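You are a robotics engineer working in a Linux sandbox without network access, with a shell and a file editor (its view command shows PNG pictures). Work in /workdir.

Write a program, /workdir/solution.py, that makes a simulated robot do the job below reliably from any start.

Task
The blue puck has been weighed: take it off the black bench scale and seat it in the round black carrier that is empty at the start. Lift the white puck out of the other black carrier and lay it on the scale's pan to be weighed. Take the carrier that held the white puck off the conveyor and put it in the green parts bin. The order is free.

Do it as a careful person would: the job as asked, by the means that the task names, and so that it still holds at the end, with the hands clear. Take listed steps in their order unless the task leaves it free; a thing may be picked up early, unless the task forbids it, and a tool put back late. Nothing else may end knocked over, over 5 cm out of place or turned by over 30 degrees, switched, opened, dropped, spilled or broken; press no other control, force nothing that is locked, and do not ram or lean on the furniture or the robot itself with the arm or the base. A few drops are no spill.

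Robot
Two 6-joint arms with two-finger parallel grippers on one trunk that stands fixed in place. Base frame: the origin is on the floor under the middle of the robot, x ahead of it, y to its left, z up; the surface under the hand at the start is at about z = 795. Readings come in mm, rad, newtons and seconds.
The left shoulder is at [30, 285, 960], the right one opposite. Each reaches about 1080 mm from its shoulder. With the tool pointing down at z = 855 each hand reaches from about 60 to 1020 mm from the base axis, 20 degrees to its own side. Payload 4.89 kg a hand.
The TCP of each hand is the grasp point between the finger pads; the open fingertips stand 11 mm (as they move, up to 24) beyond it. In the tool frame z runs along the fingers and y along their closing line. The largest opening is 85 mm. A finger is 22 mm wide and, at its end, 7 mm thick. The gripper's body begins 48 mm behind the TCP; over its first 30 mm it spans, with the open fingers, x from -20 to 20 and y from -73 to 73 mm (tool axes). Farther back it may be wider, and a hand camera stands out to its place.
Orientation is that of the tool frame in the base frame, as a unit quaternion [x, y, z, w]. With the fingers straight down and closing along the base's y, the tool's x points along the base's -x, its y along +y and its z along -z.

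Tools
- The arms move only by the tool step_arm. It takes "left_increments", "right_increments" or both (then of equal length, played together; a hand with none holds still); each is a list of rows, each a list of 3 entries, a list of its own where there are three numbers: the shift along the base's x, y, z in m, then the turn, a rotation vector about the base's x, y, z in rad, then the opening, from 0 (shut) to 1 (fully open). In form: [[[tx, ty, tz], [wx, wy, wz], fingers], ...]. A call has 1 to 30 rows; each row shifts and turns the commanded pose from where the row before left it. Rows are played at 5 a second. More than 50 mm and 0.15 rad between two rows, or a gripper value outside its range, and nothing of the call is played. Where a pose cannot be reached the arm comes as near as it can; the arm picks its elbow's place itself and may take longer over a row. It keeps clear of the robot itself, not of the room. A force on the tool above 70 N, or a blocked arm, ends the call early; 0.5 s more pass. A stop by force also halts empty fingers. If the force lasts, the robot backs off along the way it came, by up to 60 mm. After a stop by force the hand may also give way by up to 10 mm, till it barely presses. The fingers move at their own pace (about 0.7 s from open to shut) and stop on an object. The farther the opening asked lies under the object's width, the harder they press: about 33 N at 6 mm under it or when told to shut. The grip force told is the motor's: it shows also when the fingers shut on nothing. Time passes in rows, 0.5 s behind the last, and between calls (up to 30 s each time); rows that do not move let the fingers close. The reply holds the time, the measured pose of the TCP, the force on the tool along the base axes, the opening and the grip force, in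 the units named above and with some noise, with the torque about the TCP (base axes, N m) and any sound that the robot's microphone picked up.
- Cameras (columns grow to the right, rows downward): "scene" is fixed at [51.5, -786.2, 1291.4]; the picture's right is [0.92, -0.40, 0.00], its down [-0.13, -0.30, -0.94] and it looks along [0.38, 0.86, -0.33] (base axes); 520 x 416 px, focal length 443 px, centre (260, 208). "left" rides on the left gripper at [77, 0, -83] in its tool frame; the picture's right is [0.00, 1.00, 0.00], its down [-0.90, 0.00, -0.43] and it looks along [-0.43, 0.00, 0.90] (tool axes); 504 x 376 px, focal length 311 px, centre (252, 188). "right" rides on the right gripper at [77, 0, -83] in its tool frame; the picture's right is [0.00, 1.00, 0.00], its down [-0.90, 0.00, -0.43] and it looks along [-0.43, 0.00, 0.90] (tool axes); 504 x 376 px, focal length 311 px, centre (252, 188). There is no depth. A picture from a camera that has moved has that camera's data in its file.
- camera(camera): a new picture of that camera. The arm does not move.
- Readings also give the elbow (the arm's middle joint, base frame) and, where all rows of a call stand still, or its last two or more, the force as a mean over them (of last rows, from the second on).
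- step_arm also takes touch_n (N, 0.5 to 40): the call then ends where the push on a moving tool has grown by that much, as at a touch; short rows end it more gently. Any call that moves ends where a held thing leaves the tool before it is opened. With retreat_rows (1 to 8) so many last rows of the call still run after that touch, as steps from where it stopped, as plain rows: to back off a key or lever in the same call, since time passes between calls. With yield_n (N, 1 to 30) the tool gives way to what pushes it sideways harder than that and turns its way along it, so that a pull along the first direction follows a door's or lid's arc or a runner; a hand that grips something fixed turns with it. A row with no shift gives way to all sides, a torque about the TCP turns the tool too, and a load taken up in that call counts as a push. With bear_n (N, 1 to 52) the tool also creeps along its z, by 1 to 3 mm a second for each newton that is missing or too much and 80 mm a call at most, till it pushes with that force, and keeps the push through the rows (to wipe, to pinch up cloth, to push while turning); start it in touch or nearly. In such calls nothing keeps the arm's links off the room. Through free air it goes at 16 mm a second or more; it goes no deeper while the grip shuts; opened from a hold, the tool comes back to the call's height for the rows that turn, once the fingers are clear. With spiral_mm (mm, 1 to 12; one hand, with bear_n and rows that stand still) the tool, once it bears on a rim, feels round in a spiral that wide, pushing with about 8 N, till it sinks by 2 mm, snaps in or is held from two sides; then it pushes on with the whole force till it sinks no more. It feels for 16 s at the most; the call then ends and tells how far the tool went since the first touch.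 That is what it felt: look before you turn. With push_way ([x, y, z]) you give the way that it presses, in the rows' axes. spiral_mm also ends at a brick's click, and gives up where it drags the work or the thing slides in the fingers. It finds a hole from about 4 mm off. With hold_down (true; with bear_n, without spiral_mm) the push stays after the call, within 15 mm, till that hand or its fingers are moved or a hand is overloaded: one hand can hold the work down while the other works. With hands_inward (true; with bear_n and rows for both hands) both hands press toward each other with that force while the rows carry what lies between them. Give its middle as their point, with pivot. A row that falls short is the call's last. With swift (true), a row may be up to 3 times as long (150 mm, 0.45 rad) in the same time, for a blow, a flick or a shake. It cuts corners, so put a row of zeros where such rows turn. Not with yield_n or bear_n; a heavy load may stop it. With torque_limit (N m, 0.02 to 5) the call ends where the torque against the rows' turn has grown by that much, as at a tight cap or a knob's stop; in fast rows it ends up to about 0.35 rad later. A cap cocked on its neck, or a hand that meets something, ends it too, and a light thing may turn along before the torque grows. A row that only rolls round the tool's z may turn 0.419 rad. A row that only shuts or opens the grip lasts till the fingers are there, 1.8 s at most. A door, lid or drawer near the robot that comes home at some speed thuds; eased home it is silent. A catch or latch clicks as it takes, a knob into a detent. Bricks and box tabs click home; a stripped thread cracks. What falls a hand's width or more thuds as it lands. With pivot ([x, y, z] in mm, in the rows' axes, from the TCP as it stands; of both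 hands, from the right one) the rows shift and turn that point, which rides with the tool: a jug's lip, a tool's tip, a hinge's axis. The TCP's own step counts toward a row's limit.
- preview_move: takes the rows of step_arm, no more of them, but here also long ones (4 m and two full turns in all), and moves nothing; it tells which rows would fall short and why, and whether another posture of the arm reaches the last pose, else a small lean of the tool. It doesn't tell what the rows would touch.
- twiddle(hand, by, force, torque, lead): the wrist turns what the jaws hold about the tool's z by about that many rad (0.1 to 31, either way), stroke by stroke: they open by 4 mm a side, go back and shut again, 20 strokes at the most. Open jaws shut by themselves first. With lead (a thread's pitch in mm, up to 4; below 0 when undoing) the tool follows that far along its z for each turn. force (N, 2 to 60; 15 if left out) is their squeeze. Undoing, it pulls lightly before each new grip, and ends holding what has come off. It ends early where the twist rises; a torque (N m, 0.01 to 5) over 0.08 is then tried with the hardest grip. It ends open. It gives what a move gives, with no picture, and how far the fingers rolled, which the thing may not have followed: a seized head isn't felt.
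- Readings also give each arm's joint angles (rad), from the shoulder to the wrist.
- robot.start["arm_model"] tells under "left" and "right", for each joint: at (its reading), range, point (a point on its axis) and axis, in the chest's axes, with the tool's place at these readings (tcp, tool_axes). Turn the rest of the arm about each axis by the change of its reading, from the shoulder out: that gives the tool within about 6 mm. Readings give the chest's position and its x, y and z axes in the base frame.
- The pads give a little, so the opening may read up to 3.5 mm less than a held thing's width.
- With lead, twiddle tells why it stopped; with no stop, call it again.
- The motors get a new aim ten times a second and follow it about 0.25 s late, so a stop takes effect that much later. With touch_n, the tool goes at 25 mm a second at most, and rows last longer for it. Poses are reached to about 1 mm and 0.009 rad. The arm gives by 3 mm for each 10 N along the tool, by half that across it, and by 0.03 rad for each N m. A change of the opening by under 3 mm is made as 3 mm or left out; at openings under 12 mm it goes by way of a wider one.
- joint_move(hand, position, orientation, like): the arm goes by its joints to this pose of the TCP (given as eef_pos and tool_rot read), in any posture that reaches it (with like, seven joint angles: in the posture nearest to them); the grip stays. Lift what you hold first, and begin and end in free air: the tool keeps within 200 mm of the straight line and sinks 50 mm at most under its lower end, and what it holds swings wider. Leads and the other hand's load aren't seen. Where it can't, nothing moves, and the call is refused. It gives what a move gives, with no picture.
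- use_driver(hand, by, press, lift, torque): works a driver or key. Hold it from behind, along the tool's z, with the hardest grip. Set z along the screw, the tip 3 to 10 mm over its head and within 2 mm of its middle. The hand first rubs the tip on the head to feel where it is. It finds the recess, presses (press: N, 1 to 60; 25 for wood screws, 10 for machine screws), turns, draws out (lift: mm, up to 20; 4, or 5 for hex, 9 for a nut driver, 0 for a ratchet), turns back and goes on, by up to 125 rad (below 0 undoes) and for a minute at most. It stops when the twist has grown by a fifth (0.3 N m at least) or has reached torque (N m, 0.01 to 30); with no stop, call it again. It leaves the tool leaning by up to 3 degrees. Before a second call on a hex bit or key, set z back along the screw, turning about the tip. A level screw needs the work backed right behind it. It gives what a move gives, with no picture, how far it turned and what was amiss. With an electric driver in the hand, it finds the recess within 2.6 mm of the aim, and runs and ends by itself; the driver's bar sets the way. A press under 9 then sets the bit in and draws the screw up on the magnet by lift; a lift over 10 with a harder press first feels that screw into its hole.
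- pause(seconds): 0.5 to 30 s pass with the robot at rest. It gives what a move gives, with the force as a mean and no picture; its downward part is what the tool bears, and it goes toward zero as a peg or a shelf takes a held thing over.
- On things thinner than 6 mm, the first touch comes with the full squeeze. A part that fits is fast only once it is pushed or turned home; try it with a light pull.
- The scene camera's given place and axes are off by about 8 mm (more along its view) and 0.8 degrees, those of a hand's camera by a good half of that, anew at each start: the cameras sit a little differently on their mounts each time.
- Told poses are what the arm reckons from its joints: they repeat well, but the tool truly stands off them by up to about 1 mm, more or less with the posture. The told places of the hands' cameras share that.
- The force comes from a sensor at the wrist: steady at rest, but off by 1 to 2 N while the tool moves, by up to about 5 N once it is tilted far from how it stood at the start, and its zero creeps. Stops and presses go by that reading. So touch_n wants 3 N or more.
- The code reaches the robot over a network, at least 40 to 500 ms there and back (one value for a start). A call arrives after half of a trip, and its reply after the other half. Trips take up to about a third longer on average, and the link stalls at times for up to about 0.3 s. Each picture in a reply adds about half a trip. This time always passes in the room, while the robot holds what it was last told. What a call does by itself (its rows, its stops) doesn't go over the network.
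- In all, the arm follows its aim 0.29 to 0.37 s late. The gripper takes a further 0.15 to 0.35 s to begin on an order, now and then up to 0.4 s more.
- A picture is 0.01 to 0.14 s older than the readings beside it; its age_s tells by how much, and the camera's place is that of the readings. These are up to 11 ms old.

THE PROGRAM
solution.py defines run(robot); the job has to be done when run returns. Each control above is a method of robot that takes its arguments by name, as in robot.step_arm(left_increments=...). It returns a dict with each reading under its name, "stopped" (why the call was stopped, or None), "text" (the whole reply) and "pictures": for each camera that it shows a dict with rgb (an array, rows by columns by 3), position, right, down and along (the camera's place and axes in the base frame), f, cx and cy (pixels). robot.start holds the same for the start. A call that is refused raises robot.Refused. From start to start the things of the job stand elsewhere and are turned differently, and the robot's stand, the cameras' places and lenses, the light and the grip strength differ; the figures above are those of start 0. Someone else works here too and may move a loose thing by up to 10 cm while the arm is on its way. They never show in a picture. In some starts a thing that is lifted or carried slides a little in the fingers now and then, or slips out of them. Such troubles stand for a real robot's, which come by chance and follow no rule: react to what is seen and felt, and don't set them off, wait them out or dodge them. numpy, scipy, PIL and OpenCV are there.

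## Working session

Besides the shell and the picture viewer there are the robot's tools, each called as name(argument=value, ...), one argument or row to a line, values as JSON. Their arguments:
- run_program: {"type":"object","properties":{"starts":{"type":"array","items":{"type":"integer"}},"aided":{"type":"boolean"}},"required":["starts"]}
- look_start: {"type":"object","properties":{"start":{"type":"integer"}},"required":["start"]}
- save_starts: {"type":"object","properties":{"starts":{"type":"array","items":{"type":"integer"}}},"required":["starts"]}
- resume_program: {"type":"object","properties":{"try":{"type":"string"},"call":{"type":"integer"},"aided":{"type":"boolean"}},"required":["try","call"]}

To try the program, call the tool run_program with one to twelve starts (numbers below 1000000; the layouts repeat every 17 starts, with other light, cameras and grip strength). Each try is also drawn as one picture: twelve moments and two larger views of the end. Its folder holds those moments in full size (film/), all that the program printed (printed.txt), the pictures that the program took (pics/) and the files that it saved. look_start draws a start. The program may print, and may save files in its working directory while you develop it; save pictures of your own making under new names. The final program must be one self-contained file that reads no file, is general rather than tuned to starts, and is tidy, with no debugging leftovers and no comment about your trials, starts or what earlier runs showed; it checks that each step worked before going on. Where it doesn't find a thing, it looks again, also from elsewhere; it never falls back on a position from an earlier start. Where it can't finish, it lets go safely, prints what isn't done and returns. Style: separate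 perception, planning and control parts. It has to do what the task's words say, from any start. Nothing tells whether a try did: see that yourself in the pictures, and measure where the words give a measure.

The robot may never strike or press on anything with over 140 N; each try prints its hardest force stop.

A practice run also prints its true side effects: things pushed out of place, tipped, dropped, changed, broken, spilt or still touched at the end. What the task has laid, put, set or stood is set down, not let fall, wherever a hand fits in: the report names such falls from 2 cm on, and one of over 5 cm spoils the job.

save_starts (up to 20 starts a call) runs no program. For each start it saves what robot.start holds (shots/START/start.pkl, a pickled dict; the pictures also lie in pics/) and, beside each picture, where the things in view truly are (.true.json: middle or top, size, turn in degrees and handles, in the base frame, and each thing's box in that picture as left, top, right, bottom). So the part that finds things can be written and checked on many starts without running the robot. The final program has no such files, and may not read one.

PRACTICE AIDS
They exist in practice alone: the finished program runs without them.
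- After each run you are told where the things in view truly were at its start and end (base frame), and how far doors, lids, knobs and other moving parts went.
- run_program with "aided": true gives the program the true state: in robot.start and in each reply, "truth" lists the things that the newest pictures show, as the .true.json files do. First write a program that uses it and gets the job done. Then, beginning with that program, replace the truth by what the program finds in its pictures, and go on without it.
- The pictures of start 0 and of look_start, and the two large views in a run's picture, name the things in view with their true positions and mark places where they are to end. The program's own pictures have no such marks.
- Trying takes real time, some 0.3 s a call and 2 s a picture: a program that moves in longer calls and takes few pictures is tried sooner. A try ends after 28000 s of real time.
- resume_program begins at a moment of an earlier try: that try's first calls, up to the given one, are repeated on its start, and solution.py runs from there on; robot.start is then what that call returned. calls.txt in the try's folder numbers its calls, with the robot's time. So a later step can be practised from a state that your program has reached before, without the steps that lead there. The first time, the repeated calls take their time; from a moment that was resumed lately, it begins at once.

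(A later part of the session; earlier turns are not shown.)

```bash
cd /workdir; ls; ls runs | tail -20; wc -l src/*
```

```text
__pycache__
build.sh
dev
pics
runs
shots
solution.py
src
start0
042_start110
042_start111
043_start0
044_start2
045_start109
046_start109
047_start109
048_start109
049_start109
050_start109
051_start109
052_start109
053_start109
054_start106
055_start106
056_start49
057_start49
058_start49
059_start49
060_start49
  230 src/0_head.py
  475 src/1_perception.py
  145 src/2_room.py
  351 src/3_planning.py
  166 src/4_control.py
  414 src/5_job.py
 1781 total
```

```bash
cd /workdir; cat src/0_head.py src/1_perception.py
```

```text
"""Seat the blue puck, lay the white puck on the scale, and bin the carrier that held it.

Lengths are in mm and angles in rad, in the robot's base frame unless a name says otherwise.
The parts are: dimensions and geometry, perception, planning, control, and the job itself.
"""
from dataclasses import dataclass, replace
from functools import cached_property, lru_cache
from itertools import combinations, islice, product
from typing import Callable

import cv2
import numpy as np
from scipy.optimize import minimize
from scipy.spatial.transform import Rotation

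# ======================================================================================
# Dimensions and geometry
# ======================================================================================

TABLE_Z, BELT_Z = 795.0, 945.0
UP = np.array([0.0, 0.0, 1.0])

RECESS_DEPTH = 5.0                           # of the hollow in a carrier that takes a puck
SCALE_LENGTH, SCALE_WIDTH, SCALE_HEIGHT = 220.0, 170.0, 18.0
PAN_OFFSET, PAN_HALF_WIDTH = 18.0, 70.0      # the pan's middle lies away from the display
DISPLAY_OFFSET, DISPLAY_SIZE = 86.0, (24.5, 60.5)
BIN_LENGTH, BIN_WIDTH, BIN_HEIGHT = 235.0, 150.0, 125.0
BIN_WALL, BIN_FLOOR, BIN_FRONT_HEIGHT = 7.0, 4.0, 65.0

# The station, as x, y and z ranges from the spot on the table under the carrier's stopping place.
CONVEYOR_PARTS = [((-110, 500), (-900, 900), (97, 150)),     # belts and frame
                  ((-118, 500), (-320, -90), (97, 150)),     # the cross belt's end
                  ((-114, 500), (68, 900), (0, 150)),        # left leg
                  ((-112, 500), (-900, -265), (0, 150)),     # right leg
                  ((-152, 0), (175, 450), (0, 130)),         # motor cover
                  ((-142, 200), (-900, -415), (0, 105)),     # control panel
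                  ((50, 500), (-115, -62), (150, 198)),      # guide rail
                  ((115, 500), (-115, 900), (150, 230))]     # fittings behind the belt
TABLE_AREA = ((-530, -160), (-500, 210))     # where a disc lies well within the table's edges
BELT_FRONT, FRAME_FRONT = -80.0, -122.0      # x up to which the belt surely bears, and may overhang

FULL_OPENING = 85.0
PAD_HALF_WIDTH, PAD_THICKNESS = 11.0, 7.0
ARM_AXIS = (60.0, 420.0)                     # x and sideways distance of the upright axis of each arm
WRIST_BACK, WRIST_INSET = 242.0, 134.0       # the wrist lies behind the TCP, inside the arm's plane
WRIST_LINKS = [((-60, 155), (-55, 55), (-55, 55)), ((45, 155), (55, 205), (-55, 55))]   # with a margin


@dataclass(frozen=True)
class Kind:
    """A sort of round thing, and the picture channel in which it stands out."""
    name: str
    radius: float
    height: float
    channel: str


BLUE_PUCK = Kind("blue puck", 38.0, 19.0, "blueness")
WHITE_PUCK = Kind("white puck", 38.0, 19.0, "brightness")
CARRIER = Kind("carrier", 50.0, 13.0, "darkness")


@dataclass(frozen=True)
class Pose:
    """A frame: its origin, and its axes as the columns of a matrix."""
    origin: np.ndarray
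    axes: np.ndarray

    @property
    def yaw(self):
        return bearing(self.axes[:, 0])

    def to_outer(self, points):
        return np.asarray(points) @ self.axes.T + self.origin

    def to_inner(self, points):
        return (np.asarray(points) - self.origin) @ self.axes

    def __matmul__(self, inner):
        return Pose(self.to_outer(inner.origin), self.axes @ inner.axes)

    def inverse(self):
        return Pose(-self.origin @ self.axes, self.axes.T)

    def shifted(self, shift):
        return Pose(self.origin + shift, self.axes)

    def advanced(self, length):
        return self.shifted(length * self.axes[:, 2])

    def at_height(self, z):
        return self.shifted(UP * (z - self.origin[2]))


@dataclass(frozen=True)
class Disc:
    """A puck or carrier.

    support is the share of its outline that a picture bore out.
    """
    kind: Kind
    centre: np.ndarray
    normal: np.ndarray
    support: float = 0.0

    @property
    def tilt(self):
        return float(np.arccos(min(1.0, abs(self.normal[2]))))

    @property
    def stands(self):
        return self.tilt > np.pi / 4

    @property
    def lowest(self):
        return (self.centre[2] - self.kind.height / 2 * np.cos(self.tilt)
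                - self.kind.radius * np.sin(self.tilt))

    @property
    def is_on_table(self):
        return self.lowest < TABLE_Z + 6

    @property
    def foot(self):
        """The spot on the table under its middle."""
        return np.array([*self.centre[:2], TABLE_Z])

    @property
    def top(self):
        return self.centre + self.normal * self.kind.height / 2

    @property
    def corners(self):
        return np.vstack([self.circle(self.kind.radius, side * self.kind.height / 2) for side in (-1, 1)])

    def distance(self, points):
        axial = (points - self.centre) @ self.normal
        radial = np.linalg.norm(points - self.centre - axial[..., None] * self.normal, axis=-1)
        return outside(np.stack([radial - self.kind.radius, abs(axial) - self.kind.height / 2], -1))

    def is_near(self, other):
        return (np.linalg.norm(self.centre - other.centre) < 8
                and np.linalg.norm(self.normal - other.normal) < 0.1)

    def carried_by(self, pose):
        return replace(self, centre=pose.to_outer(self.centre), normal=pose.axes @ self.normal)

    def circle(self, radius, lift, count=72):
        """Points of a circle about the disc's axis, lift above its middle."""
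        angles = np.arange(count) * 2 * np.pi / count
        flat = np.column_stack([radius * np.cos(angles), radius * np.sin(angles),
                                np.full(count, lift)])
        return flat @ turn_between(UP, self.normal).T + self.centre


@dataclass(frozen=True)
class Block:
    """A box, given by its x, y and z ranges in a frame."""
    frame: Pose
    ranges: tuple

    @property
    def corners(self):
        return self.frame.to_outer(box_corners(*self.ranges))

    def distance(self, points):
        low, high = np.transpose(self.ranges)
        inner = self.frame.to_inner(points)
        return outside(np.maximum(low - inner, inner - high))


def outside(gaps):
    """The distance to a body from the gaps along its axes; below zero inside it."""
    return np.linalg.norm(np.maximum(gaps, 0), axis=-1) + np.minimum(gaps.max(axis=-1), 0)


def turn(vector):
    return Rotation.from_rotvec(vector).as_matrix()


def turn_vector(matrix):
    return Rotation.from_matrix(matrix).as_rotvec()


def turn_between(source, target):
    """The least turn that takes one unit vector to another."""
    axis = np.cross(source, target)
    sine = np.linalg.norm(axis)
    return np.eye(3) if sine < 1e-9 else turn(axis / sine * np.arctan2(sine, source @ target))


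def unit(vectors):
    return vectors / np.maximum(np.linalg.norm(vectors, axis=-1, keepdims=True), 1e-9)


def heading(angle):
    return np.array([np.cos(angle), np.sin(angle), 0.0])


def bearing(vector):
    return float(np.arctan2(vector[1], vector[0]))


def flat_distance(a, b):
    return float(np.linalg.norm((a - b)[:2]))


def on_table(x, y, yaw):
    return Pose(np.array([x, y, TABLE_Z]), turn(UP * yaw))


def box_corners(xs, ys, zs):
    return np.array([[x, y, z] for x in xs for y in ys for z in zs], float)


def box_edges(xs, ys, zs, spacing):
    """Points along a box's edges, at most spacing apart."""
    return np.vstack([np.linspace(a, b, int(np.linalg.norm(b - a) // spacing) + 2)
                      for a, b in combinations(box_corners(xs, ys, zs), 2) if np.sum(a != b) == 1])


def fingertip_reach(opening):
    """How far the fingertips stand beyond the TCP: they swing on 57.5 mm links."""
    return float(np.sqrt(57.5 ** 2 - (opening / 2 - 5.5) ** 2) - 33.0)


def fingertip(side, opening):
    """The middle of a finger's inner tip edge, in the tool frame."""
    return np.array([0.0, side * opening / 2, fingertip_reach(opening)])


# ======================================================================================
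# Perception
# ======================================================================================

def camera_pose(picture):
    axes = np.column_stack([picture["right"], picture["down"], picture["along"]])
    return Pose(np.array(picture["position"], float), Rotation.from_matrix(axes).as_matrix())


class View:
    """A hand camera's picture, with the pose of the tool and the camera's place on it."""

    def __init__(self, picture, tool, mount, opening):
        self.picture, self.tool, self.opening = picture, tool, opening
        self.camera = tool @ mount
        self.focal = picture["f"]
        self.middle = np.array([picture["cx"], picture["cy"]]) - 0.5
        self.rgb = cv2.GaussianBlur(picture["rgb"].astype(np.float32), (0, 0), 0.7)
        self.hidden = np.zeros(self.rgb.shape[:2], np.uint8)
        tip, half = fingertip_reach(opening), opening / 2
        for side in (-1, 1):
            for xs, ys, zs in (((-12, 12), (half - 1, half + 15), (tip - 39, tip + 1)),
                               ((-19, 19), (half - 2, half + 42), (tip - 62, tip - 38))):
                self.hide(tool.to_outer(box_corners(xs, side * np.array(ys), zs)))

    @cached_property
    def brightness(self):
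        return self.rgb.mean(axis=2)

    @cached_property
    def darkness(self):
        return -self.rgb[..., 1]

    @cached_property
    def balanced(self):
        """The colours with the camera's cast taken out, as judged from pale, greyish areas."""
        pixels = self.rgb[::4, ::4].reshape(-1, 3)
        low, high = pixels.min(axis=1), pixels.max(axis=1)
        grey = pixels[(low > 60) & (high < 250) & (high - low < 0.2 * high)]
        if len(grey) < 200:
            return self.rgb
        return self.rgb / np.median(grey / grey.mean(axis=1, keepdims=True), axis=0)

    @cached_property
    def blueness(self):
        return self.balanced[..., 2] - self.balanced[..., 0]

    @cached_property
    def greenness(self):
        red, green, blue = np.moveaxis(self.balanced, 2, 0)
        return (green - np.maximum(red, blue)) / (green + 15)

    def project(self, points, camera=None):
        seen = (camera or self.camera).to_inner(points)
        return self.middle + self.focal * seen[..., :2] / np.maximum(seen[..., 2:], 5.0)

    def pixels_per_mm(self, point):
        return self.focal / np.linalg.norm(point - self.camera.origin)

    def onto_level(self, pixels, z):
        """Where the rays of these pixels meet the level plane at z."""
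        slopes = (np.asarray(pixels, float) - self.middle) / self.focal
        rays = np.concatenate([slopes, np.ones_like(slopes[..., :1])], -1) @ self.camera.axes.T
        depth = (self.camera.origin[2] - z) / np.maximum(-rays[..., 2:], 0.5)
        return self.camera.origin + rays * depth

    def hide(self, points):
        """Mark what lies behind the convex body with these corners as not seen."""
        cv2.fillConvexPoly(self.hidden, cv2.convexHull(self.project(points).round().astype(np.int32)), 1)

    def hide_disc(self, disc, margin=1.5):
        radius, half = disc.kind.radius + margin, disc.kind.height / 2
        self.hide(np.vstack([disc.circle(radius, half), disc.circle(radius, -half)]))

    def frames(self, pixels):
        rows, columns = self.hidden.shape
        return np.all((pixels >= 2) & (pixels <= [columns - 3, rows - 3]), axis=-1)

    def shows(self, pixels):
        return self.frames(pixels) & (sample(self.hidden, pixels) == 0)

    def level_at(self, channel, points):
        """The median of a channel over those of the points that are in view, or NaN."""
        pixels = self.project(points)
        values = sample(getattr(self, channel), pixels)[self.shows(pixels)]
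        return float(np.median(values)) if len(values) else np.nan

    def from_above(self, channel, z, cell):
        """The channel's slopes redrawn on the level plane at z, and each cell's place."""
        rows, columns = self.hidden.shape
        corners = self.onto_level([[0, 0], [columns, 0], [0, rows], [columns, rows]], z)
        low, high = corners.min(axis=0), corners.max(axis=0)
        xs, ys = np.meshgrid(np.arange(low[0], high[0], cell), np.arange(low[1], high[1], cell))
        places = np.stack([xs, ys, np.full_like(xs, z)], axis=-1)
        pixels = self.project(places)
        blur = 0.4 * cell * self.focal / (self.camera.origin[2] - z)
        image = sample(cv2.GaussianBlur(getattr(self, channel), (0, 0), blur), pixels)
        shown = cv2.erode(self.shows(pixels).astype(np.uint8), np.ones((3, 3), np.uint8))
        return soft_slopes(image, blur=0.8) * shown[..., None], places


def sample(image, pixels):
    grid = np.asarray(pixels, np.float32).reshape(len(pixels), -1, 2)
    values = cv2.remap(image, grid, None, cv2.INTER_LINEAR, borderMode=cv2.BORDER_REPLICATE)
    return values.reshape(np.shape(pixels)[:-1])


def soft_slopes(image, blur):
    """The image's gradient, with all clear edges brought to about the same strength."""
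    image = cv2.GaussianBlur(image, (0, 0), blur)
    slopes = np.stack([cv2.Sobel(image, -1, 1, 0), cv2.Sobel(image, -1, 0, 1)], axis=-1) / 8
    return slopes / (np.linalg.norm(slopes, axis=-1, keepdims=True) + 2.0)


def edge_slopes(image, pixels, normals, reach):
    """How steeply the image falls along each normal, at half-pixel offsets within reach."""
    offsets = np.arange(-reach - 1, reach + 1.01, 0.5)
    lines = pixels[:, None] + offsets[:, None] * normals[:, None]
    sideways = normals[:, None, ::-1] * [1.5, -1.5]
    profile = sum(sample(image, lines + k * sideways) for k in (-1, 0, 1)) / 3
    return offsets[1:-1], profile[:, :-2] - profile[:, 2:]


def steepest(offsets, slopes):
    """The offset and steepness of each line's best edge; nearer edges are preferred."""
    nearness = 1 - 0.4 * (offsets / offsets[-1]) ** 2
    peaks = (slopes[:, 1:-1] >= slopes[:, :-2]) & (slopes[:, 1:-1] >= slopes[:, 2:])
    best = np.argmax(np.where(peaks, (slopes * nearness)[:, 1:-1], 0), axis=1) + 1
    rows = np.arange(len(slopes))
    before, top, after = (slopes[rows, best + k] for k in (-1, 0, 1))
    nudge = np.clip(0.5 * (before - after) / np.minimum(before - 2 * top + after, -1e-6), -0.5, 0.5)
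    return offsets[best] + 0.5 * nudge, top * peaks[rows, best - 1]


def fit_edges(image, outline, start, spread, reach):
    """Move a model's outline, by up to about reach pixels, onto the edges in an image.

    outline(values) gives the model's pixels, their outward normals and which of them are in
    view; spread says how far each value may be expected to lie from its start.
    Returns the values and the share of the outline in view that lies on an edge.
    """
    start, spread = np.asarray(start, float), np.asarray(spread, float)
    values, first = start.copy(), max(4.0, round(reach))
    for reach in (first, first, max(3.0, first // 2), 3.0, 2.0, 2.0):
        pixels, normals, shown = outline(values)
        if shown.sum() < 16:
            return values, 0.0
< truncated lines 379-417 >
...---------------------------------

# Edges of an open finger pad, from the middle of its inner tip edge (tool axes, y outward):
# one end, the other end, and the way in which the picture gets darker.
PAD_EDGES = np.array([
    [(-10.9, 0, -33), (-10.9, 0, -6), (1, 0, 0)],
    [(-6, 0, -0.3), (6, 0, -0.3), (0, 0, -1)],
    [(11, 1.45, -35), (11, 1.45, -6), (0, -1, 0)],
    [(11, 6.6, -35), (11, 6.6, -18), (0, 1, 0)],
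    [(11, 2.5, -37.8), (11, 6, -37.8), (0, 0, -1)],
    [(11, 0.5, -3.7), (11, 5, -3.7), (0, 0, -1)],
    [(8, 0, -37.7), (-8, 0, -37.7), (0, 0, -1)],
    [(7, 2.5, -37.8), (7, 6, -37.8), (-1, 0, 0)]])


def calibrate_mount(view, brightness):
    """The camera's place on the tool at which the open finger pads match their picture."""
    told = view.tool.inverse() @ view.camera
    points = np.linspace(PAD_EDGES[:, 0], PAD_EDGES[:, 1], 10, axis=1)
    points = points + [0, view.opening / 2, fingertip_reach(view.opening)]
    points, darker = (np.concatenate([part, part * [1, -1, 1]]) for part in (points, PAD_EDGES[:, 2:]))

    def mount_at(values):
        return Pose(told.origin + values[:3], turn(values[3:]) @ told.axes)

    def outline(values):
        pixels, beside = (view.project(part, mount_at(values)) for part in (points, points + darker))
        across = unit(pixels[:, -1:] - pixels[:, :1])[..., ::-1] * [1, -1]
        normals = across * np.sign(np.sum(across * (beside - pixels), axis=-1, keepdims=True))
        return pixels.reshape(-1, 2), normals.reshape(-1, 2), view.frames(pixels).ravel()

    slopes = soft_slopes(brightness, blur=2.0)
    shifts = box_corners(*[np.arange(-18, 18.1, 1.5)] * 3)
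    pixels = view.project(points.reshape(-1, 3)[::2] - shifts[:, None], told)
    normals = outline(np.zeros(6))[1][::2]
    scores = -sum(sample(slopes[..., k], pixels) * view.frames(pixels) @ normals[:, k] for k in (0, 1))
    values, _ = fit_edges(brightness, outline, [*shifts[np.argmax(scores)], 0, 0, 0],
                          [5, 5, 5, 0.002, 0.002, 0.002], reach=5)
    return mount_at(values)


# ---- Pucks and carriers ---------------------------------------------------------------

def disc_outline(view, disc, sunk=0.0):
    """The disc's outline, without the lowest part of its wall up to the height sunk."""
    radius, half = disc.kind.radius - 0.2, disc.kind.height / 2 - 0.5
    return prism_outline(view, disc.circle(radius, half), disc.circle(radius, min(sunk - half, half)))


def fit_disc(view, guess, slack, tilt_slack=0.003, height_slack=15.0, sunk=0.0):
    """Fit a disc that lies within about slack of the guess to its outline in the picture.

    A glossy or shaded wall may blend with the ground; then the outline of the top fits better.
    """
    def disc_at(values):
        normal = turn_between(UP, guess.normal) @ turn([*values[3:], 0]) @ UP
        return replace(guess, centre=values[:3], normal=normal)

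    def fit(sunk):
        values, support = fit_edges(getattr(view, guess.kind.channel),
                                    lambda values: disc_outline(view, disc_at(values), sunk),
                                    [*guess.centre, 0, 0], [15, 15, height_slack, tilt_slack, tilt_slack],
                                    slack * view.pixels_per_mm(guess.centre))
        return replace(disc_at(values), support=support)

    whole = fit(sunk)
    if whole.support > 0.93:
        return whole
    top = fit(guess.kind.height)
    return top if top.support > whole.support + 0.06 else whole


def fit_lying(view, guess, slack):
    """Fit a disc as lying level, unless it fits clearly better leaning."""
    level = fit_disc(view, replace(guess, normal=UP), slack)
    if level.support > 0.9 and guess.tilt < 0.02:
        return level
    leaning = fit_disc(view, guess if guess.tilt > 0.02 else level, slack, tilt_slack=0.3)
    return leaning if leaning.support > level.support + 0.12 else level


def fit_on_table(view, guess, slack):
    """Fit a disc that is known to lie flat on the table."""
    centre = view.onto_level(view.project(guess.centre), TABLE_Z + guess.kind.height / 2)
    return fit_disc(view, replace(guess, centre=centre, normal=UP), slack, height_slack=0.1)


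def fit_held(view, expected):
    """The disc between the fingers, which may have slid from where it is expected; or None."""
    best = fit_disc(view, expected, slack=4)
    for sink, sideways in product((5, 10, 0, 15), (0, -6, 6)):
        if best.support > 0.8:
            break
        guess = replace(expected, centre=expected.centre - sink * UP + sideways * view.tool.axes[:, 0])
        best = max(best, fit_disc(view, guess, slack=5, tilt_slack=0.15), key=lambda disc: disc.support)
    return best if best.support > 0.6 else None


def circle_guesses(view, kind, lowest, highest):
    """Places between two heights where a level circle of the kind's size shows, best first."""
    normals = np.array([heading(a)[:2] for a in np.linspace(0, 2 * np.pi, 200, endpoint=False)])
    cell, found = kind.radius / 12, []
    camera_z = view.camera.origin[2]
    z = lowest + kind.height / 2
    while z < min(highest + kind.height, camera_z - 70):
        slopes, places = view.from_above(kind.channel, z, cell)
        score = match_outline(slopes, normals * kind.radius / cell, normals)
        peaks = (score >= cv2.dilate(score, np.ones((9, 9), np.uint8))) & (score > 0.27)
        found += zip(score[peaks], places[peaks])
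        z += 0.05 * (camera_z - z)
    guesses = []
    for _, place in sorted(found, key=lambda item: -item[0]):
        ray = unit(place - view.camera.origin)
        if all(np.linalg.norm(np.cross(other - view.camera.origin, ray)) > 12 for other in guesses):
            guesses.append(place)
    return guesses[:8]


def standing_guesses(view, kind):
    """Discs on their rims on the table whose outlines show in the picture, best first."""
    slopes = soft_slopes(getattr(view, kind.channel), blur=1.5) * (view.hidden == 0)[..., None]
    shifts = box_corners(*[np.arange(-36, 37, 4)] * 2, [0])[:, :2]
    rows, columns = view.hidden.shape
    found = []
    for middle in product(range(56, columns, 66), range(56, rows, 66)):
        centre = view.onto_level(middle, TABLE_Z + kind.radius)
        matches = []
        for yaw in np.radians(np.arange(0, 180, 15)):
            pixels, normals, shown = disc_outline(view, Disc(kind, centre, heading(yaw)))
            scores = -sum(sample(slopes[..., k], pixels + shifts[:, None]) @ (normals[:, k] * shown)
                          for k in (0, 1)) / 72
            matches.append((scores.max(), *(middle + shifts[np.argmax(scores)]), yaw))
        found.append(max(matches))
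    return [Disc(kind, view.onto_level(pixel, TABLE_Z + kind.radius), heading(yaw))
            for score, *pixel, yaw in sorted(found, reverse=True)[:6] if score > 0.3]


def looks_like(view, disc):
    """Whether the disc's upper side has the colour of its kind."""
    radius, half = disc.kind.radius, disc.kind.height / 2
    if disc.kind is CARRIER:
        rim = disc.circle(radius - 4, half)
        around = view.level_at("darkness", disc.circle(radius + 12, -half))
        return view.level_at("darkness", rim) > 0.8 * around and view.level_at("greenness", rim) < 0.15
    face = np.vstack([disc.circle(radius * share, half) for share in (0.2, 0.5, 0.8)])
    if disc.stands:
        face = np.array(sorted(disc.circle(radius, 0), key=lambda point: -point[2])[:18])
    brightness = view.level_at("brightness", face)
    blue = view.level_at("blueness", face) / (brightness + 10)
    if disc.kind is BLUE_PUCK:
        return blue > 0.4
    if disc.stands:
        pixels, normals, shown = disc_outline(view, disc)
        around = sample(view.brightness, pixels + 5 * normals)[shown]
        return abs(blue) < 0.15 and np.mean(brightness > 1.08 * around) > 0.9
    patchy = any(view.level_at("brightness", part) < 0.6 * brightness for part in np.split(face, 36))
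    return abs(blue) < 0.15 and brightness > np.median(view.brightness) and not patchy


def is_convincing(view, disc, least_shown):
    share_shown = disc_outline(view, disc)[2].sum() / 72
    return disc.support > 0.72 and disc.support * share_shown > least_shown and looks_like(view, disc)


def find_discs(view, kind, lowest, highest):
    """All discs of a kind that lie between two heights in the picture, the surest first."""
    discs = []
    for place in circle_guesses(view, kind, lowest, highest):
        disc = fit_lying(view, Disc(kind, place, UP), slack=7)
        margin = 6 + 0.04 * (view.camera.origin[2] - disc.centre[2])
        if is_convincing(view, disc, least_shown=0.45) and lowest - margin < disc.lowest < highest + margin:
            discs.append(disc)
    discs.sort(key=lambda disc: -disc.support)
    return [disc for i, disc in enumerate(discs)
            if all(flat_distance(disc.centre, other.centre) > kind.radius for other in discs[:i])]


def find_standing(view, kind):
    """All pucks of a kind that stand on their rims on the table."""
    discs = [fit_disc(view, guess, slack=6, tilt_slack=0.2, height_slack=1.0)
             for guess in standing_guesses(view, kind)]
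    return [disc for disc in discs if disc.stands and abs(disc.lowest - TABLE_Z) < 5
            and is_convincing(view, disc, least_shown=0.6)]


# ---- The scale ------------------------------------------------------------------------

def rectangle(length, width, count):
    """Points along a rectangle's sides, short of its corners, and their outward normals."""
    outward = np.repeat([heading(side * np.pi / 2) for side in range(4)], count, axis=0)
    along = np.cross(UP, outward) * np.tile(np.linspace(-0.8, 0.8, count), 4)[:, None]
    return (outward + along) * [length / 2, width / 2, 0], outward


def find_scale(view):
    """The frame of a dark slab with a pale display near its -x end, or None."""
    rim, rim_normals = rectangle(SCALE_LENGTH - 1.5, SCALE_WIDTH - 1, 24)
    display, display_normals = rectangle(*DISPLAY_SIZE, 12)
    display = display - [DISPLAY_OFFSET, 0, 0]
    cell, matches = 5.0, []
    slopes, places = view.from_above("darkness", TABLE_Z + SCALE_HEIGHT, cell)
    for yaw in np.radians(np.arange(0, 360, 4)):
        axes = turn(UP * yaw)[:2]
        score = match_outline(slopes, np.vstack([rim, display]) @ axes.T / cell,
                              np.vstack([rim_normals, -display_normals]) @ axes.T)
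        matches.append((score.max(), *places.reshape(-1, 3)[np.argmax(score)][:2], yaw))

    def outline(values):
        top = on_table(*values).shifted(UP * SCALE_HEIGHT)
        body = prism_outline(view, top.to_outer(rim - UP), top.to_outer(rim - 11 * UP))
        pixels, normals, shown = prism_outline(view, *[top.to_outer(display)] * 2)
        return [np.concatenate(pair) for pair in zip(body, (pixels, -normals, shown))]

    score, *start = max(matches)
    values, support = fit_edges(view.darkness, outline, start, [8, 8, 0.05],
                                8 * view.pixels_per_mm(on_table(*start).origin))
    top = on_table(*values).shifted(UP * SCALE_HEIGHT)
    pale = view.level_at("brightness", top.to_outer(0.8 * display - [0.2 * DISPLAY_OFFSET, 0, 0]))
    dark = view.level_at("brightness", top.to_outer(0.8 * rim))
    return on_table(*values) if score > 0.5 and support > 0.5 and pale > 1.6 * dark else None


# ---- The bin --------------------------------------------------------------------------

def bin_slabs():
    """The bin's floor and walls as x, y and z ranges in its own frame; x points to the low wall."""
    x, y, top = BIN_LENGTH / 2, BIN_WIDTH / 2, BIN_HEIGHT
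    return [((-x, x), (-y, y), (0, BIN_FLOOR)),
            ((-x, x), (-y, BIN_WALL - y), (0, top)), ((-x, x), (y - BIN_WALL, y), (0, top)),
            ((-x, BIN_WALL - x), (-y, y), (0, top)), ((x - BIN_WALL, x), (-y, y), (0, BIN_FRONT_HEIGHT))]


def find_bin(view, expected=None):
    """The frame in which the bin best covers the picture's large green patch, or None."""
    contours = cv2.findContours((view.greenness > 0.14).astype(np.uint8), cv2.RETR_EXTERNAL,
                                cv2.CHAIN_APPROX_NONE)[0]
    patch = max(contours, key=cv2.contourArea, default=None)
    if patch is None or cv2.contourArea(patch) < 4000:
        return None
    seen = view.hidden == 0
    green = cv2.drawContours(np.zeros_like(view.hidden), [patch], -1, 1, -1).astype(bool) & seen
    corners = np.array([box_corners(*slab) for slab in bin_slabs()])

    def mismatch(values):
        drawn = np.zeros_like(view.hidden)
        for slab in view.project(on_table(*values).to_outer(corners)):
            cv2.fillConvexPoly(drawn, cv2.convexHull((slab * 8).astype(np.int32)), 1, shift=3)
        return np.count_nonzero((drawn.view(bool) & seen) ^ green) / green.sum()

    def settle(start, rounds):
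        simplex = np.vstack([start, start + np.diag([15, 15, 0.12])])
        return minimize(mismatch, start, method="Nelder-Mead",
                        options={"initial_simplex": simplex, "maxfev": rounds})

    if expected is not None and mismatch([*expected.origin[:2], expected.yaw]) < 0.03:
        return expected
    x, y, _ = view.onto_level(patch[:, 0], TABLE_Z + 0.8 * BIN_HEIGHT).mean(axis=0)
    rough = sorted((settle(np.array([x, y, yaw]), 40) for yaw in np.arange(12) * np.pi / 6),
                   key=lambda fit: fit.fun)
    best = min((settle(fit.x, 100) for fit in rough[:3]), key=lambda fit: fit.fun)
    return on_table(*best.x) if best.fun < 0.2 else None


def find_leaning(view, frame):
    """Roughly, a carrier whose black shape leans on the outside of the bin's walls; or None."""
    black = np.float32((view.greenness < 0.07) & (view.brightness < 0.65 * np.median(view.brightness)))

    def leaning(tilt, wall_error):
        gap, _, z = Disc(CARRIER, wall_error * heading(0), turn([0, tilt, 0]) @ UP).corners.max(axis=0)
        return [Disc(CARRIER, place + z * UP, outward * np.sin(tilt) + UP * np.cos(tilt)).carried_by(frame)
                for place, outward in zip(*rectangle(BIN_LENGTH + 2 * gap, BIN_WIDTH + 2 * gap, 40))]

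    def contrast(disc):
        pixels, normals, shown = disc_outline(view, disc)
        margin = 5 * view.pixels_per_mm(disc.centre) * normals
        return (sample(black, pixels - margin) - sample(black, pixels + margin)) @ shown / 72

    ways = product(np.radians([58, 68, 78]), (-4, 0, 4))
    best = max((disc for way in ways for disc in leaning(*way)), key=contrast)
    return best if contrast(best) > 0.55 else None


def shows_black_in_bin(view, frame):
    """Whether something black, lying in whatever way, covers part of the bin's floor."""
    xs, ys = (np.arange(15 - size / 2, size / 2 - 15, 2) for size in (BIN_LENGTH, BIN_WIDTH))
    pixels = view.project(frame.to_outer(box_corners(xs, ys, [BIN_FLOOR])))
    brightness, greenness = sample(view.brightness, pixels), sample(view.greenness, pixels)
    return np.mean(view.shows(pixels) & (greenness < 0.07) & (brightness < np.median(brightness))) > 0.03
```

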